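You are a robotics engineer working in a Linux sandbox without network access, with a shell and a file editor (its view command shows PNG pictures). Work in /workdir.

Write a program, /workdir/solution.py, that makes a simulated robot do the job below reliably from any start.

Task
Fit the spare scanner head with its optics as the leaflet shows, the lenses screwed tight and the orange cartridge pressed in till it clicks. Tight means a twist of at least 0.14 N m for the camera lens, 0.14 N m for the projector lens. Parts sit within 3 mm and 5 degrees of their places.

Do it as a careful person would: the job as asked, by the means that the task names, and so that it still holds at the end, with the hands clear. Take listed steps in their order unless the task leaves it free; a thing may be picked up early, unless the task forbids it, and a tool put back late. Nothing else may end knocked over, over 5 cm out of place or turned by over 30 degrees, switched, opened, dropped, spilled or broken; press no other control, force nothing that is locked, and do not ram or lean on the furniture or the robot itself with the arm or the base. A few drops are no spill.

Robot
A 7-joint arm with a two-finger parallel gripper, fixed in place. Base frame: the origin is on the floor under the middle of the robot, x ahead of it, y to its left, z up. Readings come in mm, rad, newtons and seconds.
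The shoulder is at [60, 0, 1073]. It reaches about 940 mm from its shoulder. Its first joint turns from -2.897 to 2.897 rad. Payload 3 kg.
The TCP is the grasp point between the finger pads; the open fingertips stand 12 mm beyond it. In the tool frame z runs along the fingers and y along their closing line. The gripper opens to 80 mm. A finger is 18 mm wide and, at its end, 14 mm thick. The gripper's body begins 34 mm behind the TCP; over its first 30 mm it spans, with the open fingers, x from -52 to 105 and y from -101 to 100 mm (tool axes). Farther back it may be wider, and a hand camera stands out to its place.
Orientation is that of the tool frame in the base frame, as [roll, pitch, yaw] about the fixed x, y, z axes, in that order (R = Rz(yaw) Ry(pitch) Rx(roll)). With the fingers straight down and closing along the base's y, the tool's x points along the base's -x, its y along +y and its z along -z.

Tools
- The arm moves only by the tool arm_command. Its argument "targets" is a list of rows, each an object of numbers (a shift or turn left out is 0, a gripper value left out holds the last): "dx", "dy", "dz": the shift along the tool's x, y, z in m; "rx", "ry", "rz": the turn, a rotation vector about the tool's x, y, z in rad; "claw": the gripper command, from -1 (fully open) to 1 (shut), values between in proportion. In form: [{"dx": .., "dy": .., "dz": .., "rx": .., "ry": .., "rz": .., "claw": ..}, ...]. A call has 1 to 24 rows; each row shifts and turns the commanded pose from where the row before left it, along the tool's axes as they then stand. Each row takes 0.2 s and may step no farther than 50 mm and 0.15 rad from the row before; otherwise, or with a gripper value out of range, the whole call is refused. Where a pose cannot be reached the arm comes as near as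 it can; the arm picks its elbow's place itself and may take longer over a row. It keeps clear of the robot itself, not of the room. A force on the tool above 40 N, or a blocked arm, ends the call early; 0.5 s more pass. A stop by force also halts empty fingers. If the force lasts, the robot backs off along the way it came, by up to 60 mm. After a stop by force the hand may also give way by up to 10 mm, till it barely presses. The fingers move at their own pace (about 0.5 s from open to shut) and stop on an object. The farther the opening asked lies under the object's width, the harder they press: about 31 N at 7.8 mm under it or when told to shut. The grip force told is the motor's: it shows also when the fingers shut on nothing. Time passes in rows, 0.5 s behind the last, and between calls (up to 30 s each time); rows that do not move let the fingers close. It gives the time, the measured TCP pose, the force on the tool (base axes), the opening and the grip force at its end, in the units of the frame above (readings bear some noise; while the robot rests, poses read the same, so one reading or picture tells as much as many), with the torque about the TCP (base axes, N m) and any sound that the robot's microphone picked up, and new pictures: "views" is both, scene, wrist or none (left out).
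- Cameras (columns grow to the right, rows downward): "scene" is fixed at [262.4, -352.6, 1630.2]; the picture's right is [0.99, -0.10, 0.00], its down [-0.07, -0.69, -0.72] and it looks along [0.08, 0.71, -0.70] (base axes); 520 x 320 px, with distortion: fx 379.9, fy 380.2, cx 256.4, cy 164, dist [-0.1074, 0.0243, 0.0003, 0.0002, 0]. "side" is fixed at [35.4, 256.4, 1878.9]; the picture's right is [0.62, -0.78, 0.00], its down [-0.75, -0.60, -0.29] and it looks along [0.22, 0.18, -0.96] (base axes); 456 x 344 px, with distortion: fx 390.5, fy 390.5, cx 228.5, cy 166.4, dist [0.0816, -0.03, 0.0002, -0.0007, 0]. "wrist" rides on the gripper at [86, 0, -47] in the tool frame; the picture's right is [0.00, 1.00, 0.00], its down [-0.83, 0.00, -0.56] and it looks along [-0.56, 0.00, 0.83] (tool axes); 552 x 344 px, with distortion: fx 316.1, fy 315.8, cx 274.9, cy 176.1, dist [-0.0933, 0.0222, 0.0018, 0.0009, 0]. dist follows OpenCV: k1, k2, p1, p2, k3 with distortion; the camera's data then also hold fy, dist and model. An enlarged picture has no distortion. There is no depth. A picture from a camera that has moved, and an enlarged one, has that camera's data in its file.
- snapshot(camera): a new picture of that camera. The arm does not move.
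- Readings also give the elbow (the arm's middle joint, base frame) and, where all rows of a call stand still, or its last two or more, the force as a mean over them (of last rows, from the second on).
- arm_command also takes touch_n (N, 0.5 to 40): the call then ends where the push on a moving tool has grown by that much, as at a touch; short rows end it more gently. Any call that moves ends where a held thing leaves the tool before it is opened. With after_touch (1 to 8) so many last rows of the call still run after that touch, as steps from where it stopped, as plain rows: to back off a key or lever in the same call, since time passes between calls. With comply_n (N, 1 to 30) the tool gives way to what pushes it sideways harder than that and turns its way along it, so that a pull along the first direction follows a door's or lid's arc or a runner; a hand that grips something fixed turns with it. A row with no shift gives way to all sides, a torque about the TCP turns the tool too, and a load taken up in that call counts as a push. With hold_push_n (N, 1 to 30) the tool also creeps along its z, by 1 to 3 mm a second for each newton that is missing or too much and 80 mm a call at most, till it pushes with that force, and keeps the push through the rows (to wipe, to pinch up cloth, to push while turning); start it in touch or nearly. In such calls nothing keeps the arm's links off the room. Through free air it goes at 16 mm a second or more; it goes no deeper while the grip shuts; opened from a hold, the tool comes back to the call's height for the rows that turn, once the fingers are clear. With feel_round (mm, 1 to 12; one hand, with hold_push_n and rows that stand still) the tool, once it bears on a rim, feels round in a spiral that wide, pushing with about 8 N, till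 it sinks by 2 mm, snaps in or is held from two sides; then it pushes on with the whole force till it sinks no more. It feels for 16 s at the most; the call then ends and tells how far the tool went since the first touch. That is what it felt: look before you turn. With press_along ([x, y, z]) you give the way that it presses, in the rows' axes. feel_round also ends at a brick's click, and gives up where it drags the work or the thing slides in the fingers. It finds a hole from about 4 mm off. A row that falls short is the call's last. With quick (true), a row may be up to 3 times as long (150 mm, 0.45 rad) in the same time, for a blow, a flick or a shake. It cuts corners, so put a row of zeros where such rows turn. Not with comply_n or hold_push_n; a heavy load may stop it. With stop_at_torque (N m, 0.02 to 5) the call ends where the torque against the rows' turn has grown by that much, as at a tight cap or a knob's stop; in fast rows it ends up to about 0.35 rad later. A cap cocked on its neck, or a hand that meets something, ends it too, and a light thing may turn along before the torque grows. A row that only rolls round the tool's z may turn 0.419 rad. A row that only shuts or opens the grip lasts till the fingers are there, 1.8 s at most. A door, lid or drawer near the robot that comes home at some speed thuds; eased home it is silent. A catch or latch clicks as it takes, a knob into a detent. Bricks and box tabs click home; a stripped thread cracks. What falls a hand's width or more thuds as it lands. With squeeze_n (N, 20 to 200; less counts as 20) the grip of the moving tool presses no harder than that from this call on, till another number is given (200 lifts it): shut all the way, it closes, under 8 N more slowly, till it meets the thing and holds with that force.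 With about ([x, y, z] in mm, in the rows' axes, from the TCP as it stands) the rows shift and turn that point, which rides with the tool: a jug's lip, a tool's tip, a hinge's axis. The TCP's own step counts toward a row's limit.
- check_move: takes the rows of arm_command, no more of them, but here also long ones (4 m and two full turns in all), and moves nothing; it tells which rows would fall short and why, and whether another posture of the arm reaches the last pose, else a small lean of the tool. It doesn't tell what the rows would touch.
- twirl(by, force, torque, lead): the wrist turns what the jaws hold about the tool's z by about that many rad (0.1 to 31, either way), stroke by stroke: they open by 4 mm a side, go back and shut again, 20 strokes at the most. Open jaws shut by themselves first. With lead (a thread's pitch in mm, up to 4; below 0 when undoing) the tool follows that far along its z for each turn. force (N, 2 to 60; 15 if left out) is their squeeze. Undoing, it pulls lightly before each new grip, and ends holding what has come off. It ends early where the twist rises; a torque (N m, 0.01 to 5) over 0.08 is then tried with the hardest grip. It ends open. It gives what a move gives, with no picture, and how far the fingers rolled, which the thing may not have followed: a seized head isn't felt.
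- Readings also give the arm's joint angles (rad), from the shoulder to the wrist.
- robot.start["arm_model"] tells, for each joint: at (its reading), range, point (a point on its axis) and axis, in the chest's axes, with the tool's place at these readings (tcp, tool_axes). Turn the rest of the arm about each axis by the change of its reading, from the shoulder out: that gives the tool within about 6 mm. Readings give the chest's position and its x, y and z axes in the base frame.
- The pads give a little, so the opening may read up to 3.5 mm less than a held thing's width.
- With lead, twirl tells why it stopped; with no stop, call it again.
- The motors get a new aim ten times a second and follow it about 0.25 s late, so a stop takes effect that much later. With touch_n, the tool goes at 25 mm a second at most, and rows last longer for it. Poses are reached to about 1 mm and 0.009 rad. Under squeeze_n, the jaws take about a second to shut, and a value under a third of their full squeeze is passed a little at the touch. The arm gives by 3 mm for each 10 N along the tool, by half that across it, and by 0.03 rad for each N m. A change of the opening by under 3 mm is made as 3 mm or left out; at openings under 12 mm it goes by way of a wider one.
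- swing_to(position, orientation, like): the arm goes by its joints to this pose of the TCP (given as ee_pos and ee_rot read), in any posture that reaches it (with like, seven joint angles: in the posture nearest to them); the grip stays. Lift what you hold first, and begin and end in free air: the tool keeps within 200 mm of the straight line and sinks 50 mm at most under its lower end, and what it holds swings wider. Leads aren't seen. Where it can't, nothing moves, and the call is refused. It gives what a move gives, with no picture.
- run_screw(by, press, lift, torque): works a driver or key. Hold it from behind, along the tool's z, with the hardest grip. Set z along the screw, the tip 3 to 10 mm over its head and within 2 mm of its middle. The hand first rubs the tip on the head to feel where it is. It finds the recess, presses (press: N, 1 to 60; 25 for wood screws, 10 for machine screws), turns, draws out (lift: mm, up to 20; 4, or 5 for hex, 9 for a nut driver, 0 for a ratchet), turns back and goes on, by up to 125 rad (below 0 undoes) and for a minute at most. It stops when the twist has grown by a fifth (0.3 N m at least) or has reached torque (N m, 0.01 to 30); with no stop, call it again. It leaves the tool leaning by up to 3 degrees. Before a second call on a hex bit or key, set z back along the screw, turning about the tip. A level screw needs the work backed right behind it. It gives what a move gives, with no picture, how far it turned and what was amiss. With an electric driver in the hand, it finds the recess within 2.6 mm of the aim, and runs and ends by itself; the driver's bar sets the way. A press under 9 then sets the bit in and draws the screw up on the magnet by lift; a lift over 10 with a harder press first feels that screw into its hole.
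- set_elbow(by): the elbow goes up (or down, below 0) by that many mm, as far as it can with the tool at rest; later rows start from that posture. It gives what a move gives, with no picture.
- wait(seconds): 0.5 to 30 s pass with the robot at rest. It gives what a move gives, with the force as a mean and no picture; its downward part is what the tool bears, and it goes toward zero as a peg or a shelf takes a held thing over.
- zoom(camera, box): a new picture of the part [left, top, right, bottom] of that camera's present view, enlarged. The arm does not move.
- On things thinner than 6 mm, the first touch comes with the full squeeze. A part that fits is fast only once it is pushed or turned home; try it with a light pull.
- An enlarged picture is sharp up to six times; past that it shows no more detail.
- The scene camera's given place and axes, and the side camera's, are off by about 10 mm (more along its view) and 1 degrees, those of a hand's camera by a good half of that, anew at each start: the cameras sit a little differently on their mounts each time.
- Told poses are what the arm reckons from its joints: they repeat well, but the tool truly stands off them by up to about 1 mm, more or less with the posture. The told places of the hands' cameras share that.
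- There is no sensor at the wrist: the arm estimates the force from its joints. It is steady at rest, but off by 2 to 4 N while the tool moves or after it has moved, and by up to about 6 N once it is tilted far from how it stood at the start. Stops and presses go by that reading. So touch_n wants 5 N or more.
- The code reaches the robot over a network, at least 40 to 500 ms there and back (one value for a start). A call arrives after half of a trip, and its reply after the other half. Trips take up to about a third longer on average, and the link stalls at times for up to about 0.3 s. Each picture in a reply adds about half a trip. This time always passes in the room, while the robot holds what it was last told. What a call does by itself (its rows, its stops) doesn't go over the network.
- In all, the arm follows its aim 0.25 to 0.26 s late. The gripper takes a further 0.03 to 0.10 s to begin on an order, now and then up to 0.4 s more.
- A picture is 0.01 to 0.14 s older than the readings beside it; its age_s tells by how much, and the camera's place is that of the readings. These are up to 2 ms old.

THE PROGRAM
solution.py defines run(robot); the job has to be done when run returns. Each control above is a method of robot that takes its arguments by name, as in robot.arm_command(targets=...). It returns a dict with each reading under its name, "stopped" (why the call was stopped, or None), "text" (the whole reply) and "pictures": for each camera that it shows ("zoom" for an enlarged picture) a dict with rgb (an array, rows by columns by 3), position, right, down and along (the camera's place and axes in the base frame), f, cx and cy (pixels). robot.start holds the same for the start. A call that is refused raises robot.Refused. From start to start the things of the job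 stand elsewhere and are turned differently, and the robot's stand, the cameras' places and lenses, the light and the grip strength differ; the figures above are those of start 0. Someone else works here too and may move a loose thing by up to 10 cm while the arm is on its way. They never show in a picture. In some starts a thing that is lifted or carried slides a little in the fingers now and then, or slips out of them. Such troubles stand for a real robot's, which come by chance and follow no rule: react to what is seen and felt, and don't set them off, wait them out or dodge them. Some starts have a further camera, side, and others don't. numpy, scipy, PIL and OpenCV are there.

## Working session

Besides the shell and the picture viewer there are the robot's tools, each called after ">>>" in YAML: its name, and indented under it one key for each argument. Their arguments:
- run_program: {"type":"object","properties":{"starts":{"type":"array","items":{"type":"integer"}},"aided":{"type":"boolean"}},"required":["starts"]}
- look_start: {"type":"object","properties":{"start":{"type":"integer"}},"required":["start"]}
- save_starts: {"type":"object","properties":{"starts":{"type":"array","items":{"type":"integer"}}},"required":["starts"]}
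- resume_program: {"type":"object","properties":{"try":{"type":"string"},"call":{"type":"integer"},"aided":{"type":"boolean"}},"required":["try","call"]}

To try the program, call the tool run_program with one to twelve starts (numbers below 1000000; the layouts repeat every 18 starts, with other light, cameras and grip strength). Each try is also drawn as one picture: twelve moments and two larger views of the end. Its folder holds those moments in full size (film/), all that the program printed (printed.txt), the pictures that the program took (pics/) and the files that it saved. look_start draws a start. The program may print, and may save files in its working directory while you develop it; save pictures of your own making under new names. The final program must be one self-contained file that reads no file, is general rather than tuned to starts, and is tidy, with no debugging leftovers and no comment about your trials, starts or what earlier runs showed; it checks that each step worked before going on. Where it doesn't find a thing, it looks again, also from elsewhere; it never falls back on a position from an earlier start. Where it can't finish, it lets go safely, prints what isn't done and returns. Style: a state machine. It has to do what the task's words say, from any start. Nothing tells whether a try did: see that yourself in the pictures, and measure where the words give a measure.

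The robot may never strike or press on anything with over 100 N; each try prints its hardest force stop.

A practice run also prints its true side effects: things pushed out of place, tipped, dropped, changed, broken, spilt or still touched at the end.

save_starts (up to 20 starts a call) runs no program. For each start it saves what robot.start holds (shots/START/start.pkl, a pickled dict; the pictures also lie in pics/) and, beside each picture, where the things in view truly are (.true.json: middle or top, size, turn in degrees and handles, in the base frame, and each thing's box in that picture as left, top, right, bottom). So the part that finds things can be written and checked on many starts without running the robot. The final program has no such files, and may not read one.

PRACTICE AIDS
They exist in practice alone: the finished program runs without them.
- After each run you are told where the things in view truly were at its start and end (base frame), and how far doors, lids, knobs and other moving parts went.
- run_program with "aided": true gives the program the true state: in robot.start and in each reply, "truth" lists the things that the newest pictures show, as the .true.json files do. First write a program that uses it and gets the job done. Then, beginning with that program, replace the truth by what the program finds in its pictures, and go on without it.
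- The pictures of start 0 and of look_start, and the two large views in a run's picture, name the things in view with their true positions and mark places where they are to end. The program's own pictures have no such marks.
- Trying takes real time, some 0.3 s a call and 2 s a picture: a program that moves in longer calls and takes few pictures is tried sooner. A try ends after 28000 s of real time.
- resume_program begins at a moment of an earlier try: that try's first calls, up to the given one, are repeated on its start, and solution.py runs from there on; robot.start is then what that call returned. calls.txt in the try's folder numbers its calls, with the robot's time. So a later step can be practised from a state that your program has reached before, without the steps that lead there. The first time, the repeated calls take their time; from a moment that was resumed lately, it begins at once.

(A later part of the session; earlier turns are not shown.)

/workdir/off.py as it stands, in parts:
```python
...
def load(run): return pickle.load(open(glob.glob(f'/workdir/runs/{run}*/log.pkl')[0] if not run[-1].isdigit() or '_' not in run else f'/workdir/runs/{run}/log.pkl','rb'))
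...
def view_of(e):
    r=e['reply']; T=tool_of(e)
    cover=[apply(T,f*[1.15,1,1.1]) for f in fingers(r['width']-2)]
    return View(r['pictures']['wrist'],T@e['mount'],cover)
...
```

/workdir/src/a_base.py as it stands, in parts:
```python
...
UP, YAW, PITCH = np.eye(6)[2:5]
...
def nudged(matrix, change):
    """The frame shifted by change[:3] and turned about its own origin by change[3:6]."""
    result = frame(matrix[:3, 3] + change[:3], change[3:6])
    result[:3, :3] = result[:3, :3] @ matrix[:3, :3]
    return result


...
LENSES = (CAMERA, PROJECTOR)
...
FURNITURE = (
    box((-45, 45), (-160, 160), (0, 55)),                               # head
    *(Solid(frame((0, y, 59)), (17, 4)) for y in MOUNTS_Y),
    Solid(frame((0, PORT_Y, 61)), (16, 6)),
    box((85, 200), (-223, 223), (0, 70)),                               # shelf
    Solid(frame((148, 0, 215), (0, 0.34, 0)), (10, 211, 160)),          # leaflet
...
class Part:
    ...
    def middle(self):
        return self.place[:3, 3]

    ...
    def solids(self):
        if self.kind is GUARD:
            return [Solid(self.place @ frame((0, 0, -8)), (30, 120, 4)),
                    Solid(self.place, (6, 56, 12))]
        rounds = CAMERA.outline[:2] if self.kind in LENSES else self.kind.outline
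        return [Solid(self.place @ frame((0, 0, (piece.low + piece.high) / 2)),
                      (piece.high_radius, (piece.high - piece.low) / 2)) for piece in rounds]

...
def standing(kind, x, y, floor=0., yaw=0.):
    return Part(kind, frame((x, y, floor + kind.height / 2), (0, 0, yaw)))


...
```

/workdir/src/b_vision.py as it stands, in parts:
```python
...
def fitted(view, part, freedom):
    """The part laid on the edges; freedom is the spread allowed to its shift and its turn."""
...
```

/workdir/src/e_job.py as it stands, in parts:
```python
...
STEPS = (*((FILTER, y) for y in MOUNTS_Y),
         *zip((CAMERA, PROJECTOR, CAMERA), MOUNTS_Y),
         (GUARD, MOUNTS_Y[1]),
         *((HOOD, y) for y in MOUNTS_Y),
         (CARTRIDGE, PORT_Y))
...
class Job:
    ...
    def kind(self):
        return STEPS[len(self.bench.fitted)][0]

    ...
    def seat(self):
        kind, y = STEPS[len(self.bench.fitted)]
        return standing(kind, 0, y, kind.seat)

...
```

```bash
cd /workdir && cat runs/015_start1/trace.txt | cut -c1-220 | sed -n 1,60p; grep -n "screw" -A32 runs/015_start1/trace.txt | sed -n 1,60p | cut -c1-200
```

```text
== find_head step 0 cpu 1
  #1 t1 n2 [-110.2 137.8 259.7 | -0.007 0.000 0.001] F[1.5, 0.1, 0.1] Tz0.14 w80.0 q7 0.19   
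  #2 t2 n3 [-89.9 24.8 229.1 | -0.004 0.001 -0.006] F[1.2, 1.7, 0.6] Tz0.0 w80.0 q7 -0.05   
  #3 t3 n1 [-90.1 25.2 229.8 | -0.004 0.000 -0.002] F[1.0, 1.5, 0.5] Tz0.02 w80.0 q7 -0.05 {'views': 'wrist'}  
== calibrate step 0 cpu 3
  #4 t6 n2 [-30.3 25.1 180.4 | -0.002 0.004 -0.002] F[0.9, -0.3, -0.7] Tz-0.21 w80.0 q7 -0.05   
  #5 t6 n1 [-30.7 25.4 180.1 | 0.000 0.000 -0.002] F[0.5, -0.9, -1.1] Tz-0.17 w80.0 q7 -0.05 {'views': 'wrist'}  
  #6 t9 n7 [-20.2 60.5 149.7 | 0.908 0.000 0.002] F[0.4, 0.1, -0.5] Tz0.11 w80.0 q7 -0.87   
  #7 t9 n1 [-20.1 60.4 150.0 | 0.904 -0.000 0.002] F[0.5, 0.1, -0.5] Tz0.11 w80.0 q7 -0.87 {'views': 'wrist'}  
  #8 t11 n7 [-20.0 49.1 140.1 | -0.006 0.004 -0.304] F[-0.5, -0.2, -1.9] Tz0.05 w80.0 q7 -0.44   
  #9 t12 n1 [-20.0 49.4 140.2 | -0.002 0.002 -0.302] F[-0.5, -0.1, -1.8] Tz0.04 w80.0 q7 -0.44 {'views': 'wrist'}  
  #10 t14 n4 [-24.5 24.8 140.6 | -0.003 0.393 0.004] F[-0.1, -0.1, -1.7] Tz0.06 w80.0 q7 -0.05   
  #11 t14 n1 [-24.5 25.3 140.3 | -0.001 0.393 0.002] F[-0.4, -0.4, -1.5] Tz0.07 w80.0 q7 -0.05 {'views': 'wrist'}  
  #12 t16 n3 [-9.9 25.1 111.7 | 0.002 0.005 0.000] F[0.7, -1.9, 1.4] Tz0.22 w80.0 q7 -0.08   
  #13 t16 n1 [-9.9 25.1 111.6 | 0.002 0.003 -0.002] F[0.5, -1.8, 1.2] Tz0.21 w80.0 q7 -0.08 {'views': 'wrist'}  
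  #14 t17 n2 [-50.0 25.7 150.2 | 0.000 -0.250 -0.001] F[0.1, -0.6, 0.2] Tz-0.16 w80.0 q7 -0.10   
  #15 t18 n1 [-50.0 25.7 150.2 | 0.000 -0.250 -0.001] F[-0.3, -1.0, 0.3] Tz-0.16 w80.0 q7 -0.10 {'views': 'wrist'}  
  #16 t19 n3 [-19.4 -0.4 139.9 | -0.003 0.000 0.299] F[-0.4, -0.2, 0.1] Tz-0.01 w80.0 q7 0.32   
  #17 t20 n1 [-19.5 -0.4 139.9 | -0.001 0.000 0.297] F[0.0, -1.1, -0.1] Tz-0.06 w80.0 q7 0.31 {'views': 'wrist'}  
  #18 t22 n7 [-20.7 -10.1 150.0 | -0.900 -0.004 0.002] F[-0.9, -0.2, 1.3] Tz-0.15 w80.0 q7 0.74   
  #19 t23 n1 [-20.5 -10.2 150.0 | -0.897 -0.004 0.004] F[-0.9, -0.2, 1.2] Tz-0.15 w80.0 q7 0.73 {'views': 'wrist'}  
  #20 t25 n2 [-17.8 -16.8 209.2 | -0.893 -0.004 0.004] F[0.3, 0.0, -0.2] Tz-0.17 w80.0 q7 0.77   
== survey step 0 cpu 4
  #21 check every row is in reach
  #22 t26 n2 [-17.0 -15.8 270.1 | -0.893 -0.004 0.004] F[-0.2, -0.8, -1.6] Tz-0.04 w80.0 q7 0.80   
  #23 t29 n7 [-105.1 -299.9 270.2 | -0.003 0.148 -0.002] F[-0.4, 0.4, 0.0] Tz-0.04 w80.0 q7 -0.63   
  #24 t30 n1 [-105.1 -299.8 270.2 | -0.004 0.149 -0.002] F[-0.4, 0.5, -0.1] Tz-0.05 w80.0 q7 -0.63 {'views': 'wrist'}  
  #25 check every row is in reach
  #26 t37 n7 [-105.4 -1.2 270.4 | 0.001 0.148 0.002] F[-1.3, -2.0, -0.2] Tz-0.14 w80.0 q7 -0.04   
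  #27 t39 n1 [-106.0 -0.1 270.1 | 0.001 0.148 0.004] F[-1.8, -1.6, 0.1] Tz-0.05 w80.0 q7 -0.04   
  #28 t40 n1 [-106.0 -0.2 270.1 | 0.001 0.148 0.004] F[-1.8, -1.7, 0.1] Tz-0.06 w80.0 q7 -0.04 {'views': 'wrist'}  
  #29 check every row is in reach
  #30 t48 n7 [-105.1 299.6 270.2 | 0.001 0.150 -0.004] F[-0.2, -0.4, -1.8] Tz0.04 w80.0 q7 0.48   
  #31 t49 n1 [-105.2 300.7 270.2 | 0.001 0.150 -0.002] F[-0.6, -0.5, -1.6] Tz-0.01 w80.0 q7 0.48   
  #32 t50 n1 [-105.2 300.7 270.2 | 0.001 0.150 -0.002] F[-0.6, -0.5, -1.6] Tz-0.02 w80.0 q7 0.48 {'views': 'wrist'}  
   loose [('filt', 107, 424), ('came', -67, 263), ('proj', -176, 255), ('filt', 29, 211), ('filt', -22, 325), ('came', 103, 314), ('hood', -59, -208), ('hood', -21, -320), ('cart', -138, -152), ('hood', 127, -278), ('gua
== choose step 0 cpu 17
  #33 check every row is in reach
  #34 t58 n2 [-22.3 325.0 270.4 | 0.083 0.010 0.002] F[-0.6, 0.6, 0.7] Tz-0.15 w41.0 q7 0.44   
  #35 t59 n4 [-21.1 325.6 117.6 | 0.083 0.002 0.002] F[-0.1, -0.5, -0.5] Tz-0.08 w41.0 q7 0.46   
== sight step 0 cpu 20
  #36 t60 n1 [-21.5 325.4 117.2 | 0.083 0.002 0.002] F[-0.3, -0.8, -1.0] Tz-0.04 w41.0 q7 0.46 {'views': 'wrist'}  
      truth blue filter [-22.9 325.6   8.6] 0 
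   track True 0.96 [-0.24  0.34  0.  ]
  #37 t64 n2 [-21.9 325.8 58.2 | 0.083 0.002 0.002] F[0.3, -1.1, 1.3] Tz0.01 w41.0 q7 0.46   
  #38 t65 n1 [-22.2 325.7 57.9 | 0.083 0.002 0.002] F[0.3, -0.6, 1.3] Tz0.0 w41.0 q7 0.46 {'views': 'wrist'}  
      truth blue filter [-22.9 325.6   8.6] 0 
   track True 0.98 [0.07 0.11 0.  ]
   target filter [-21.92 325.56   9.  ] [0. 0. 1.] fit [-21.92 325.56  22.     0.08   0.     0.  ] 25 16
== take step 0 cpu 24
  #39 t67 n8 [-21.9 325.7 21.6 | 0.074 -0.004 -0.007] F[0.4, 0.8, 0.3] Tz0.15 w41.0 q7 0.47 {'touch_n': 10}  
  #40 t68 n1 [-22.0 326.2 21.6 | 0.081 -0.006 -0.007] F[0.5, 0.9, -0.2] Tz0.03 w24.0 q7 0.46   
  #41 t69 n1 [-22.0 326.2 21.6 | 0.081 -0.006 -0.007] F[0.5, 0.9, -0.2] Tz0.03 w24.0 q7 0.46 {'views': 'wrist'}  
      truth blue filter [-22.9 326.6   8.6] 0 in tool [ 0.99  0.39 13.  ]
  #42 t70 n2 [-22.4 326.3 61.2 | 0.081 -0.004 -0.007] F[2.7, -0.4, -2.2] Tz0.06 w24.0 q7 0.46   
   held [ 0.01  0.   12.59] [-0. -0. -1.]
== bring step 0 cpu 24
  #43 check every row is in reach
  #44 t71 n1 [-22.1 326.5 101.1 | 0.081 -0.006 -0.007] F[0.7, -0.5, -0.5] Tz-0.04 w24.0 q7 0.46   
  #45 t73 n5 [-0.3 115.0 100.6 | -0.003 0.003 0.006] F[0.8, 0.8, -0.8] Tz-0.02 w24.0 q7 0.15   
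206:== screw step 3 cpu 41
207-  #125 t182 n6 [-0.0 114.2 101.6 | -1.204 -0.002 -0.001] F[-0.9, -4.8, -1.9] Tz-0.03 w36.9 q7 1.26 {'stop_at_torque': 0.45}  
208-  #126 t183 n1 [-0.1 115.2 101.7 | -1.195 -0.002 -0.000] F[-1.2, -2.3, 0.6] Tz0.07 w47.9 q7 1.25   
209-  #127 t185 n7 [-0.0 114.7 101.8 | 1.207 -0.002 0.004] F[0.4, -1.2, -0.6] Tz-0.04 w47.9 q7 -0.94   
210-  #128 t186 n1 [-0.0 115.0 101.9 | 1.200 -0.002 0.004] F[0.4, -1.5, -0.3] Tz-0.06 w47.9 q7 -0.93   
211-  #129 t187 n1 [-0.1 115.1 101.1 | 1.200 0.000 0.001] F[0.6, -1.9, 0.3] Tz0.09 w37.0 q7 -0.93   
212-  #130 t190 n6 [-0.1 114.9 100.8 | -1.200 0.000 -0.002] F[0.9, 1.1, -1.9] Tz0.05 w37.0 q7 1.25 {'stop_at_torque': 0.45}  
213-  #131 t191 n1 [-0.3 114.7 101.5 | -1.200 0.000 -0.002] F[1.0, 1.8, 0.3] Tz-0.04 w48.0 q7 1.25   
214-  #132 t193 n7 [-0.0 114.5 101.7 | 1.207 0.002 0.001] F[0.2, -0.6, -1.4] Tz0.04 w48.0 q7 -0.94   
215-  #133 t194 n1 [0.1 115.0 100.6 | 1.200 0.004 -0.002] F[-0.6, -0.4, -1.4] Tz0.1 w48.0 q7 -0.93   
216-  #134 t195 n1 [-0.1 115.1 100.6 | 1.200 0.004 -0.002] F[-0.8, 0.0, -1.0] Tz0.1 w37.2 q7 -0.93   
217-  #135 t197 n6 [-0.1 114.5 100.3 | -1.208 0.001 -0.004] F[0.2, -3.0, 0.6] Tz-0.04 w37.2 q7 1.26 {'stop_at_torque': 0.45}  
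218-  #136 t198 n1 [-0.2 115.4 100.4 | -1.200 0.002 -0.004] F[-1.0, -0.3, 0.9] Tz0.13 w48.2 q7 1.25   
219-  #137 t200 n7 [-0.1 114.5 100.9 | 1.209 0.002 0.002] F[0.1, -1.3, -1.2] Tz-0.03 w48.2 q7 -0.94   
220-  #138 t201 n1 [-0.2 114.8 100.8 | 1.200 0.002 0.002] F[0.2, -0.9, -1.1] Tz0.04 w48.2 q7 -0.93   
221-  #139 t202 n1 [-0.2 114.8 100.8 | 1.200 0.002 0.002] F[-0.3, -0.7, -1.0] Tz0.04 w37.2 q7 -0.93   
222-  #140 t204 n6 [-0.2 114.7 100.5 | -1.203 0.002 0.001] F[-4.9, -0.2, -0.1] Tz0.05 w37.2 q7 1.25 {'stop_at_torque': 0.45}  
223-  #141 t204 n1 [-0.1 114.7 100.5 | -1.205 0.002 -0.002] F[-1.0, 0.7, -1.6] Tz0.03 w48.2 q7 1.26   
224-  #142 t206 n7 [-0.2 114.7 100.5 | 1.200 0.000 -0.004] F[-0.5, -1.0, -1.3] Tz-0.1 w48.2 q7 -0.94   
225-  #143 t207 n1 [0.6 115.2 99.8 | 1.196 0.002 -0.002] F[-0.3, -0.4, -1.2] Tz-0.02 w48.2 q7 -0.93   
226-  #144 t208 n1 [0.3 115.9 99.6 | 1.198 -0.002 0.002] F[-2.2, 0.5, -1.1] Tz0.12 w37.6 q7 -0.93   
227-  #145 t210 n6 [-0.0 114.1 99.1 | -1.207 -0.004 -0.000] F[1.6, -1.5, 0.7] Tz0.07 w37.6 q7 1.26 {'stop_at_torque': 0.45}  
228-  #146 t211 n1 [0.4 115.7 99.5 | -1.198 -0.003 0.001] F[-0.1, -0.2, 1.3] Tz0.07 w47.6 q7 1.26   
229-  #147 t213 n7 [0.4 115.8 100.3 | 1.207 -0.000 0.004] F[0.1, -0.6, -0.8] Tz-0.15 w47.6 q7 -0.93   
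230-  #148 t214 n1 [0.5 114.8 100.4 | 1.198 -0.000 0.004] F[0.5, -0.3, -0.6] Tz-0.11 w47.6 q7 -0.93   
231-  #149 t215 n1 [-0.4 115.0 100.2 | 1.198 0.000 0.002] F[0.4, -0.7, -0.2] Tz-0.13 w37.4 q7 -0.93   
232-  #150 t217 n6 [-0.4 114.7 99.9 | -1.207 0.000 -0.002] F[0.8, -0.8, -1.0] Tz0.05 w37.4 q7 1.26 {'stop_at_torque': 0.45}  
233-  #151 t218 n1 [-0.3 114.8 99.9 | -1.200 0.000 -0.002] F[0.8, -0.2, -1.4] Tz0.05 w48.4 q7 1.25   
234-  #152 t220 n7 [-0.3 115.1 100.0 | 1.206 0.003 0.002] F[-0.4, 2.0, -0.2] Tz-0.06 w48.4 q7 -0.93   
235-  #153 t221 n1 [-0.2 115.5 98.8 | 1.198 0.002 0.002] F[-1.1, 1.4, 1.2] Tz0.02 w48.4 q7 -0.93   
236-  #154 t222 n1 [-0.1 115.5 98.8 | 1.198 0.002 0.002] F[-1.3, 1.4, 1.2] Tz0.02 w37.5 q7 -0.93   
237-  #155 t224 n6 [0.1 114.5 98.6 | -1.205 0.000 0.001] F[-2.9, -0.2, -1.0] Tz0.09 w37.5 q7 1.25 {'stop_at_torque': 0.45}  
238-  #156 t224 n1 [0.6 114.7 99.1 | -1.202 0.000 -0.002] F[0.4, 0.3, -1.3] Tz0.09 w47.5 q7 1.25   
--
284:== screw step 4 cpu 42
285-  #185 t262 n6 [-0.0 24.9 101.7 | -1.204 0.000 -0.002] F[0.6, 1.2, -2.3] Tz0.17 w37.2 q7 1.07 {'stop_at_torque': 0.45}  
286-  #186 t263 n1 [0.1 24.8 101.9 | -1.202 0.000 -0.002] F[0.6, 0.6, -0.3] Tz0.18 w48.2 q7 1.07   
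287-  #187 t265 n7 [0.3 25.7 101.7 | 1.213 -0.004 -0.006] F[-0.7, -0.5, -0.7] Tz0.0 w48.2 q7 -1.14   
288-  #188 t266 n1 [0.3 25.4 101.8 | 1.205 -0.005 -0.006] F[-0.8, -0.5, -0.3] Tz-0.03 w48.2 q7 -1.13   
289-  #189 t267 n1 [-0.0 24.6 101.5 | 1.203 0.002 -0.002] F[-3.0, 0.2, 0.8] Tz0.06 w37.5 q7 -1.12   
290-  #190 t268 n6 [-0.0 25.1 101.2 | -1.202 0.002 -0.004] F[-1.0, 4.1, -0.3] Tz0.01 w37.4 q7 1.07 {'stop_at_torque': 0.45}  
291-  #191 t269 n1 [-0.0 24.7 101.2 | -1.203 0.002 -0.004] F[-0.1, 1.0, 0.0] Tz-0.04 w48.4 q7 1.07   
292-  #192 t271 n7 [0.5 24.3 101.3 | 1.205 0.000 0.002] F[0.1, 0.4, 0.1] Tz0.02 w48.4 q7 -1.12   
293-  #193 t272 n1 [0.4 24.5 101.3 | 1.198 -0.002 -0.000] F[-0.2, 0.1, -0.8] Tz0.05 w48.4 q7 -1.12   
294-  #194 t273 n1 [0.2 25.0 101.0 | 1.198 -0.002 -0.000] F[-1.3, 0.5, -0.7] Tz0.07 w37.5 q7 -1.11   
295-  #195 t275 n6 [-0.1 24.7 100.9 | -1.203 -0.002 -0.002] F[1.4, -0.1, 0.0] Tz0.02 w37.5 q7 1.08 {'stop_at_torque': 0.45}  
296-  #196 t276 n1 [-0.1 24.7 100.8 | -1.201 -0.002 -0.002] F[1.5, -0.5, -0.2] Tz0.06 w48.5 q7 1.08   
297-  #197 t278 n7 [0.3 24.7 101.1 | 1.212 0.000 0.004] F[-0.9, 0.0, -0.3] Tz0.02 w48.5 q7 -1.13   
298-  #198 t279 n1 [-0.4 25.4 100.5 | 1.196 -0.002 0.004] F[-1.2, -1.2, -0.5] Tz-0.04 w48.5 q7 -1.11   
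299-  #199 t280 n1 [-0.0 25.4 100.3 | 1.196 -0.002 0.004] F[-0.8, -1.3, 0.1] Tz-0.09 w37.6 q7 -1.11   
300-  #200 t282 n6 [0.1 24.5 100.2 | -1.207 -0.002 0.002] F[-1.0, -4.1, 1.4] Tz0.09 w37.6 q7 1.08 {'stop_at_torque': 0.45}  
301-  #201 t282 n1 [-0.1 25.3 100.0 | -1.207 -0.002 0.002] F[-2.0, -1.7, 1.2] Tz0.03 w47.6 q7 1.08   
302-  #202 t284 n7 [0.1 24.9 100.3 | 1.207 0.002 0.002] F[0.3, 0.1, -2.2] Tz-0.02 w47.6 q7 -1.12   
303-  #203 t285 n1 [-0.0 25.0 99.1 | 1.198 0.000 0.002] F[0.3, 0.2, -1.5] Tz0.03 w47.6 q7 -1.11   
304-  #204 t286 n1 [-0.1 25.1 99.6 | 1.198 0.000 0.002] F[0.4, 0.4, -1.5] Tz-0.01 w37.5 q7 -1.11   
305-  #205 t288 n6 [-0.1 24.6 99.3 | -1.207 -0.000 0.001] F[0.6, 1.1, -1.7] Tz0.05 w37.5 q7 1.08 {'stop_at_torque': 0.45}  
306-  #206 t289 n1 [-0.4 25.7 99.4 | -1.198 -0.000 0.000] F[0.7, 0.5, -1.9] Tz0.05 w48.5 q7 1.07   
307-  #207 t291 n7 [0.1 24.8 99.8 | 1.205 -0.004 -0.002] F[0.8, -0.8, -0.5] Tz-0.07 w48.5 q7 -1.12   
308-  #208 t292 n1 [0.1 25.0 100.1 | 1.201 -0.002 0.001] F[0.9, -0.9, -0.4] Tz0.03 w48.5 q7 -1.12   
309-  #209 t293 n1 [-0.0 25.1 100.1 | 1.201 -0.002 0.002] F[1.2, -1.2, -0.5] Tz0.04 w37.1 q7 -1.12   
```

```bash
cd /workdir && for r in runs/015*; do echo $r; cat $r/printed.txt | cut -c1-200; done; nproc; free -g
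```

```text
runs/015_start1
The head is fitted.
real 760 cpu 57 07:11:40
runs/015_start10
The head is fitted.
real 709 cpu 47 07:11:16
runs/015_start11
choose: the filter does not come to hand
choose: the filter does not come to hand
choose: the filter does not come to hand
choose: the filter does not come to hand
choose: the filter does not come to hand
choose: the filter does not come to hand
Not done: filter, filter, camera lens, projector lens, camera lens, guard, hood, hood, hood, cartridge
real 419 cpu 97 07:11:16
runs/015_start14
The head is fitted.
real 781 cpu 64 07:11:16
runs/015_start15
The head is fitted.
real 794 cpu 55 07:11:44
runs/015_start16
The head is fitted.
real 824 cpu 54 07:11:44
runs/015_start17
take: the arm was stopped: stopped in row 3: the held thing left the tool; the commanded pose is now the measured one
The head is fitted.
real 757 cpu 66 07:12:02
runs/015_start2
set_down: there is no free place for the filter
take: the arm was stopped: stopped in row 3: the held thing left the tool; the commanded pose is now the measured one
The head is fitted.
real 866 cpu 62 07:11:16
runs/015_start5
calibrate: the mounts were not seen clearly
calibrate: the mounts were not seen clearly
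calibrate: the mounts were not seen clearly
take: the fingers did not close on the hood
take: the fingers did not close on the hood
take: the fingers did not close on the hood
choose: the hood does not come to hand
choose: the hood does not come to hand
choose: the hood does not come to hand
Not done: hood, cartridge
real 882 cpu 74 07:11:41
runs/015_start6
The head is fitted.
real 747 cpu 53 07:12:07
2
               total        used        free      shared  buff/cache   available
Mem:               3           0           2           0           1           3
Swap:              0           0           0
```

```bash
cd /workdir && sed -n 238,256p runs/015_start1/trace.txt | cut -c1-200; echo; grep -n "no free place" -B22 -A25 runs/015_start2/trace.txt | cut -c1-200 | head -70; echo; grep -n "set_down" -A14 runs/015_start14/trace.txt | cut -c1-220| head -50
```

```text
  #156 t224 n1 [0.6 114.7 99.1 | -1.202 0.000 -0.002] F[0.4, 0.3, -1.3] Tz0.09 w47.5 q7 1.25   
  #157 t226 n7 [0.3 114.5 99.3 | 1.205 0.005 0.001] F[-0.3, 0.6, 0.1] Tz0.04 w47.5 q7 -0.93   
  #158 t227 n1 [0.2 115.4 99.1 | 1.199 -0.004 -0.006] F[-1.2, 1.0, 0.0] Tz0.1 w47.5 q7 -0.94   
  #159 t229 n1 [-0.1 115.5 99.2 | 1.199 -0.005 -0.004] F[-1.2, 0.8, 0.6] Tz0.1 w37.3 q7 -0.94   
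  #160 t230 n4 [0.2 115.1 99.0 | -0.224 -0.005 -0.004] F[0.6, -0.6, -0.9] Tz0.0 w37.3 q7 0.36 {'stop_at_torque': 0.45}  
  #161 t231 n1 [0.2 115.1 99.0 | -0.222 -0.005 -0.004] F[0.5, -0.2, -1.0] Tz0.03 w48.3 q7 0.36   
  #162 t233 n4 [0.4 115.6 99.4 | 1.209 0.002 0.002] F[0.7, 0.7, -0.8] Tz0.03 w48.3 q7 -0.93   
  #163 t233 n1 [0.2 115.4 98.3 | 1.200 0.000 0.002] F[0.2, 0.4, -1.1] Tz0.08 w48.3 q7 -0.93   
  #164 t234 n1 [-0.3 115.6 98.3 | 1.200 0.000 0.002] F[-1.2, 1.0, -1.7] Tz0.06 w37.5 q7 -0.93   
  #165 t236 n23 [0.3 115.6 98.2 | 0.577 -0.000 0.000] F[-0.6, 0.6, 0.6] Tz-0.1 w37.5 q7 -0.36 {'stop_at_torque': 0.4} row 7: the torque grew by the amount asked; the commanded pose i 
  #166 t238 n6 [0.2 115.5 98.3 | 0.479 -0.002 0.002] F[-0.8, 0.7, -0.3] Tz0.41 w37.1 q7 -0.27   
== release step 3 cpu 41
  #167 t239 n1 [0.2 115.5 98.3 | 0.461 -0.002 0.002] F[-1.4, 1.1, -0.5] Tz0.02 w48.1 q7 -0.26   
  #168 t241 n4 [-0.6 115.3 192.7 | 0.461 0.000 0.002] F[0.0, 0.9, -0.5] Tz-0.07 w48.1 q7 -0.29   
== inspect step 3 cpu 41
  #169 t241 n1 [-0.4 115.5 192.8 | 0.461 0.000 0.002] F[0.0, 0.8, -0.1] Tz-0.07 w48.1 q7 -0.29 {'views': 'wrist'}  
      truth projector lens [-176.7  255.3   24.6] 0 
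== choose step 4 cpu 41
  #170 check every row is in reach

140-  #89 check every row is in reach
141-  #90 t145 n1 [-19.9 24.3 171.3 | 0.000 0.000 -0.004] F[0.7, 1.8, -1.2] Tz0.05 w41.0 q7 0.24   
142-  #91 t150 n19 [-20.5 290.0 171.6 | 2.562 0.401 -0.002] F[1.9, -0.8, 0.0] Tz-0.07 w41.0 q7 -1.47   
143-  #92 t151 n3 [72.7 290.7 171.3 | 2.564 0.397 -0.006] F[0.1, -0.1, -0.5] Tz-0.06 w41.0 q7 -1.68   
144-  #93 t152 n2 [72.0 290.6 111.7 | 2.562 0.401 -0.004] F[0.8, 1.5, -0.9] Tz0.04 w41.0 q7 -1.64   
145-== sight step 2 cpu 35
146-  #94 t153 n1 [72.0 290.6 111.9 | 2.562 0.401 -0.004] F[0.6, 1.5, -0.8] Tz0.04 w41.0 q7 -1.64 {'views': 'wrist'}  
147-      truth blue filter [104.4 269.9   9. ] 0 
148-   track True 0.87 [0.06 0.82 0.  ]
149-  #95 t156 n2 [91.5 278.9 57.4 | 2.559 0.401 0.002] F[0.6, 0.2, 0.6] Tz-0.13 w41.0 q7 -1.68   
150-  #96 t157 n1 [91.6 278.7 57.4 | 2.559 0.401 0.003] F[0.5, 0.2, 1.3] Tz-0.15 w41.0 q7 -1.68 {'views': 'wrist'}  
151-      truth blue filter [104.4 269.9   9. ] 0 
152-   track True 0.77 [ 0.52 -0.68  0.  ]
153-   target filter [103.85 270.13   9.  ] [0. 0. 1.] shift [103.85 270.13  24.56   2.56   0.4    0.  ] 25 16
154-== take step 2 cpu 36
155-  #97 t159 n8 [103.5 269.9 24.9 | 2.559 0.401 0.003] F[0.1, 0.9, 1.3] Tz0.12 w41.0 q7 -1.74 {'touch_n': 10}  
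156-  #98 t160 n1 [104.2 270.3 25.1 | 2.559 0.403 0.004] F[1.0, 0.8, 1.0] Tz0.08 w23.8 q7 -1.75   
157-  #99 t161 n1 [104.1 270.4 25.1 | 2.559 0.403 0.004] F[1.0, 0.8, 1.1] Tz0.09 w23.8 q7 -1.75 {'views': 'wrist'}  
158-      truth blue filter [104.4 271.3   9. ] 0 in tool [-6.58 -0.88 14.66]
159-  #100 t162 n3 [95.2 275.4 67.2 | 2.562 0.401 -0.006] F[0.0, 1.9, -1.4] Tz-0.24 w23.8 q7 -1.70   
160-   held [-6.46  0.   14.71] [ 0.39  0.   -0.92]
161-== set_down step 2 cpu 36
162:   !! Setback('there is no free place for the filter')
163-== recover step 2 cpu 38
164-  #101 t165 n3 [95.4 275.5 127.2 | 2.562 0.401 -0.006] F[1.0, 1.4, -0.4] Tz-0.19 w23.8 q7 -1.73   
165-== set_down step 2 cpu 38
166-  #102 check every row is in reach
167-  #103 t167 n3 [-19.4 275.1 127.5 | 2.564 0.403 -0.006] F[0.0, -0.3, -0.7] Tz0.1 w23.8 q7 -1.42   
168-  #104 t168 n1 [-19.9 240.7 127.7 | 2.562 0.400 -0.002] F[0.5, -0.1, -1.8] Tz-0.07 w23.8 q7 -1.44   
169-  #105 t169 n1 [-0.4 240.7 127.1 | 2.562 0.400 -0.002] F[-0.1, -0.1, -1.3] Tz-0.13 w23.8 q7 -1.48   
170-  #106 t170 n2 [0.1 240.8 55.7 | 2.557 0.402 0.006] F[-0.6, 0.1, -0.3] Tz-0.17 w23.8 q7 -1.40   
171-  #107 t171 n1 [0.1 240.1 55.4 | 2.557 0.399 0.004] F[-0.1, 0.3, -0.5] Tz-0.12 w23.8 q7 -1.40 {'views': 'wrist'}  
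172-      truth blue filter [  0.5 240.6  39. ] 0 in tool [-6.28 -0.63 15.11]
173-  #108 t174 n9 [0.6 240.6 25.5 | 2.557 0.399 0.004] F[0.9, 0.7, 0.7] Tz0.25 w23.8 q7 -1.38 {'touch_n': 8} row 9: the force on the tool changed by as much as was asked; th 
174-  #109 t175 n1 [-0.2 240.4 25.4 | 2.557 0.399 0.004] F[0.3, 0.7, -0.3] Tz0.15 w40.8 q7 -1.38   
175-  #110 t176 n3 [0.2 240.1 75.1 | 2.559 0.399 0.004] F[0.4, -0.2, -0.8] Tz-0.22 w40.8 q7 -1.42   
176-== choose step 2 cpu 38
177-  #111 check every row is in reach
178-  #112 t178 n1 [-0.1 240.1 117.2 | 2.557 0.399 0.004] F[-0.3, 0.9, -0.9] Tz-0.28 w40.8 q7 -1.46   
179-  #113 t179 n1 [-19.0 240.3 117.3 | 2.557 0.402 0.006] F[0.6, 1.4, -0.1] Tz-0.09 w40.8 q7 -1.42   
180-  #114 t184 n24 [-19.5 240.5 116.8 | 5.534 0.019 0.006] F[0.8, 1.7, -0.8] Tz0.02 w40.8 q7 1.25   
181-  #115 t185 n1 [-19.5 240.4 116.8 | -0.885 0.004 0.004] F[0.8, 0.9, -0.9] Tz-0.09 w40.8 q7 1.38   
182-  #116 t186 n1 [-0.4 240.4 117.5 | -0.883 0.004 0.006] F[-0.2, 1.0, -1.8] Tz-0.35 w40.8 q7 1.36   
183-== sight step 2 cpu 39
184-  #117 t187 n1 [-0.6 240.8 117.1 | -0.881 0.003 0.004] F[-0.1, 0.8, -1.3] Tz-0.29 w40.8 q7 1.36 {'views': 'wrist'}  
185-      truth blue filter [  0.5 240.6   9. ] 0 
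186-   track True 1.0 [-0.34  0.94  0.  ]
187-  #118 t190 n2 [-0.0 241.6 58.2 | -0.876 -0.003 -0.002] F[0.6, 2.4, -0.1] Tz-0.16 w40.8 q7 1.37   

131:== set_down step 2 cpu 29
132-  #83 check every row is in reach
133-  #84 t123 n1 [120.0 383.2 77.1 | 3.037 0.820 -0.002] F[-0.8, -1.3, -0.5] Tz0.31 w23.7 q7 -1.55   
134-  #85 t126 n11 [-30.2 321.0 77.3 | 1.604 0.822 -0.001] F[-2.3, 0.0, -2.9] Tz0.45 w23.7 q7 -0.71   
135-  #86 t127 n1 [-30.0 320.0 51.2 | 1.600 0.819 0.004] F[-2.5, 0.8, -2.8] Tz0.07 w23.7 q7 -0.69   
136-  #87 t128 n1 [-30.0 319.9 51.1 | 1.602 0.819 0.002] F[-2.2, 0.2, -2.7] Tz0.11 w23.7 q7 -0.69 {'views': 'wrist'}  
137-      truth blue filter [-30.5 311.1  38.8] 0 in tool [-2.98  0.75 14.79]
138-  #88 t129 n9 [-29.4 319.7 49.4 | 1.602 0.817 0.002] F[-2.9, 0.0, -3.1] Tz0.34 w23.7 q7 -0.70 {'touch_n': 8} row 3: the force on the tool changed by as much as was asked; th 
139-  #89 t130 n1 [-29.5 319.7 49.4 | 1.602 0.817 0.002] F[-2.9, 1.0, -3.1] Tz0.26 w40.6 q7 -0.70   
140-  #90 t131 n2 [-30.1 319.7 98.9 | 1.604 0.815 -0.001] F[-2.4, -0.7, -2.6] Tz0.06 w40.6 q7 -0.72   
141-== choose step 2 cpu 29
142-  #91 check every row is in reach
143-  #92 t134 n1 [-30.0 320.2 117.5 | 1.604 0.815 0.002] F[-3.0, -1.5, -3.7] Tz0.22 w40.6 q7 -0.73   
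144-  #93 t137 n13 [-30.0 311.3 117.0 | -0.003 -0.003 0.000] F[-2.4, -0.1, -0.8] Tz0.17 w40.6 q7 0.57   
145-== sight step 2 cpu 31
--
604:== set_down step 9 cpu 58
605-  #394 check every row is in reach
606-  #395 t535 n2 [-0.3 -319.7 71.6 | -0.963 -0.202 -0.004] F[-1.5, -1.6, -1.0] Tz0.28 w52.4 q7 0.56   
607-  #396 t536 n1 [0.7 -320.4 56.8 | -0.963 -0.202 -0.004] F[-1.8, -1.4, -1.1] Tz0.19 w52.4 q7 0.56   
608-  #397 t537 n1 [0.6 -320.3 56.8 | -0.963 -0.202 -0.004] F[-1.7, -1.3, -0.9] Tz0.18 w52.4 q7 0.56 {'views': 'wrist'}  
609-      truth lens hood [   0.4 -319.6   43.8] 1 in tool [ 3.23  0.21 12.58]
610-  #398 t540 n9 [0.1 -320.0 27.0 | -0.963 -0.202 -0.002] F[-1.8, -1.5, 0.3] Tz0.26 w52.4 q7 0.57 {'touch_n': 8} row 9: the force on the tool changed by as much as was asked; th 
611-  #399 t541 n1 [0.1 -319.8 26.8 | -0.963 -0.202 -0.002] F[-1.6, -1.4, -0.3] Tz0.28 w69.4 q7 0.57   
612-  #400 t542 n2 [0.1 -320.0 76.8 | -0.961 -0.202 -0.002] F[-0.1, -0.5, -0.8] Tz-0.14 w69.4 q7 0.56   
613-== choose step 9 cpu 58
614-  #401 check every row is in reach
615-  #402 t544 n1 [0.5 -319.9 121.4 | -0.963 -0.203 -0.002] F[-2.0, -1.2, 0.0] Tz0.16 w69.4 q7 0.55   
616-  #403 t546 n8 [-0.3 -320.0 121.3 | 0.007 0.003 0.004] F[-0.8, -2.3, 0.1] Tz0.11 w69.4 q7 -0.42   
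617-== sight step 9 cpu 59
618-  #404 t547 n1 [-0.3 -319.7 121.1 | 0.002 0.003 0.002] F[-1.0, -2.2, 0.1] Tz0.11 w69.4 q7 -0.41 {'views': 'wrist'}  
--
668:== set_down step 10 cpu 60
669-  #429 check every row is in reach
670-  #430 t578 n1 [-109.8 -36.0 65.9 | -0.511 -0.306 -0.153] F[-0.8, -2.4, -0.9] Tz0.15 w37.7 q7 0.46   
671-  #431 t583 n22 [-149.6 -120.4 66.0 | 2.555 -0.304 0.002] F[-1.2, -2.6, -0.9] Tz0.14 w37.7 q7 -2.35   
672-  #432 t584 n1 [-149.7 -119.9 55.0 | 2.564 -0.306 -0.000] F[-0.3, -0.7, 0.0] Tz0.06 w37.7 q7 -2.35   
673-  #433 t585 n1 [-149.9 -120.2 55.1 | 2.564 -0.306 -0.000] F[-0.2, -0.8, 0.0] Tz0.05 w37.7 q7 -2.35 {'views': 'wrist'}  
674-      truth drying cartridge [-148.4 -120.4   44.8] 93 in tool [ 4.39 -0.6   9.39]
675-  #434 t587 n9 [-150.1 -119.2 22.7 | 2.562 -0.297 -0.006] F[-1.6, -2.0, 4.2] Tz0.01 w37.5 q7 -2.33 {'touch_n': 8}  
676-  #435 t588 n1 [-150.1 -119.4 22.8 | 2.562 -0.297 -0.002] F[0.0, -1.6, -1.4] Tz0.04 w53.5 q7 -2.33   
677-  #436 t589 n2 [-150.6 -119.9 71.1 | 2.562 -0.300 -0.000] F[-0.7, -0.6, -0.5] Tz0.08 w53.5 q7 -2.36   
678-== choose step 10 cpu 61
679-  #437 check every row is in reach
680-  #438 t590 n1 [-151.2 -119.5 106.6 | 2.562 -0.298 -0.000] F[-0.2, -2.7, -0.3] Tz-0.06 w39.5 q7 -2.37   
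681-  #439 t593 n12 [-176.6 -162.0 106.3 | 0.986 -0.380 0.001] F[-1.3, -3.3, 0.7] Tz-0.08 w39.5 q7 -1.23   
682-== sight step 10 cpu 62
--
707:== set_down step 10 cpu 63
708-  #451 check every row is in reach
```

```bash
cd /workdir && cat > t10.py <<'EOF'
from off import *
import collections
SEATED=(0.6,0.6,1.5,0.04,0.04,0.005)
def seats(): return [standing(k,0,y,k.seat-3*(k in LENSES)) for k,y in STEPS]
def in_seat(view, seat):
    return max((fitted(view, Part(seat.kind, nudged(seat.place, rise * UP)), SEATED) for rise in range(0, 19, 3)), key=lambda p:p.support)
R=collections.defaultdict(list); S=seats()
for run in sorted(glob.glob('runs/01[45]*')):
    L=pickle.load(open(run+'/log.pkl','rb'))
    for e in L:
        if e['state']=='inspect':
            v=view_of(e); k=e['step']; p=S[k]; v.screens=[*FURNITURE[:5],*(s for q in S[:k] for s in q.solids())]
            row=[]
            for dz in (0,-5,-10):
                p2=Part(p.kind,nudged(p.place,dz*UP)); v.screens=[*FURNITURE[:1],*(s for q in S[:k] for s in q.solids())] if dz==0 else v.screens
                q=in_seat(v,p2); row+=[q.support,q.middle[2]-p2.middle[2]]
            if k<10:
                v.screens=[*FURNITURE[:5],*(s for q in S[:k+1] for s in q.solids())]
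                q=in_seat(v,S[k+1]); R['absent '+q.kind.name].append([q.support,q.middle[2]-S[k+1].middle[2]])
            R[p.kind.name].append(row)
for k,r in sorted(R.items()): print(k,len(r)); print(np.percentile(r,[0,10,50,90,100],axis=0))
EOF
python3 t10.py
```

```text
absent camera lens 26
[[ 0.03 -0.82]
 [ 0.05  1.82]
 [ 0.09  5.76]
 [ 0.24 20.57]
 [ 0.27 21.87]]
absent cartridge 12
[[0. 0.]
 [0. 0.]
 [0. 0.]
 [0. 0.]
 [0. 0.]]
absent filter 27
[[ 0.    0.  ]
 [ 0.    0.  ]
 [ 0.    0.  ]
 [ 0.    0.  ]
 [ 0.02 18.53]]
absent guard 13
[[ 0.    0.  ]
 [ 0.    0.  ]
 [ 0.    0.  ]
 [ 0.05 20.55]
 [ 0.07 20.82]]
absent hood 39
[[ 0.08  0.83]
 [ 0.14  1.12]
 [ 0.24  2.55]
 [ 0.31  5.67]
 [ 0.38 19.83]]
absent projector lens 13
[[ 0.07 -0.17]
 [ 0.08  0.65]
 [ 0.1   6.58]
 [ 0.17 13.56]
 [ 0.27 19.17]]
camera lens 26
[[ 0.74 -2.83  0.78  1.42  0.77  6.57]
 [ 0.78 -2.48  0.79  1.86  0.78  6.94]
 [ 0.82 -2.13  0.82  2.15  0.83  7.24]
 [ 0.86 -1.5   0.87  2.98  0.87  7.64]
 [ 0.87 -0.97  0.89  3.8   0.89  8.89]]
cartridge 12
[[ 0.93 -0.3   0.98  2.19  1.    5.16]
 [ 0.95  2.16  1.    2.41  1.    5.25]
 [ 0.97  3.19  1.    2.78  1.    5.84]
 [ 1.02  4.6   1.    4.15  1.    6.17]
 [ 1.07  4.68  1.    7.71  1.    8.1 ]]
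filter 40
[[ 0.79 -0.88  0.87  2.4   0.85  5.63]
 [ 0.81 -0.57  0.88  3.1   0.91  6.54]
 [ 0.9   0.23  0.94  3.84  0.94  7.67]
 [ 0.97  2.46  1.    5.14  1.    9.3 ]
 [ 1.    3.74  1.    7.79  1.   12.15]]
guard 13
[[ 0.78  0.77  0.77  4.71  0.78  9.09]
 [ 0.81  0.79  0.81  4.92  0.81  9.34]
 [ 0.86  1.27  0.86  5.89  0.85 10.84]
 [ 0.94  1.66  0.95  6.45  0.96 11.41]
 [ 0.97  2.87  0.99  7.02  0.96 12.49]]
hood 38
[[ 0.4  -0.39  0.4  -0.17  0.38  4.09]
 [ 0.43 -0.08  0.43  4.41  0.41  9.  ]
 [ 0.53  0.38  0.52  5.02  0.53 10.29]
 [ 0.72  1.55  0.73  6.33  0.74 11.41]
 [ 0.78  3.27  0.78  7.69  0.81 12.39]]
projector lens 13
[[ 1.   -1.38  1.    1.84  1.    6.12]
 [ 1.   -1.02  1.    2.4   1.    6.72]
 [ 1.   -0.81  1.    2.52  1.    6.81]
 [ 1.   -0.59  1.    2.8   1.    7.12]
 [ 1.   -0.43  1.    2.87  1.    7.98]]
```

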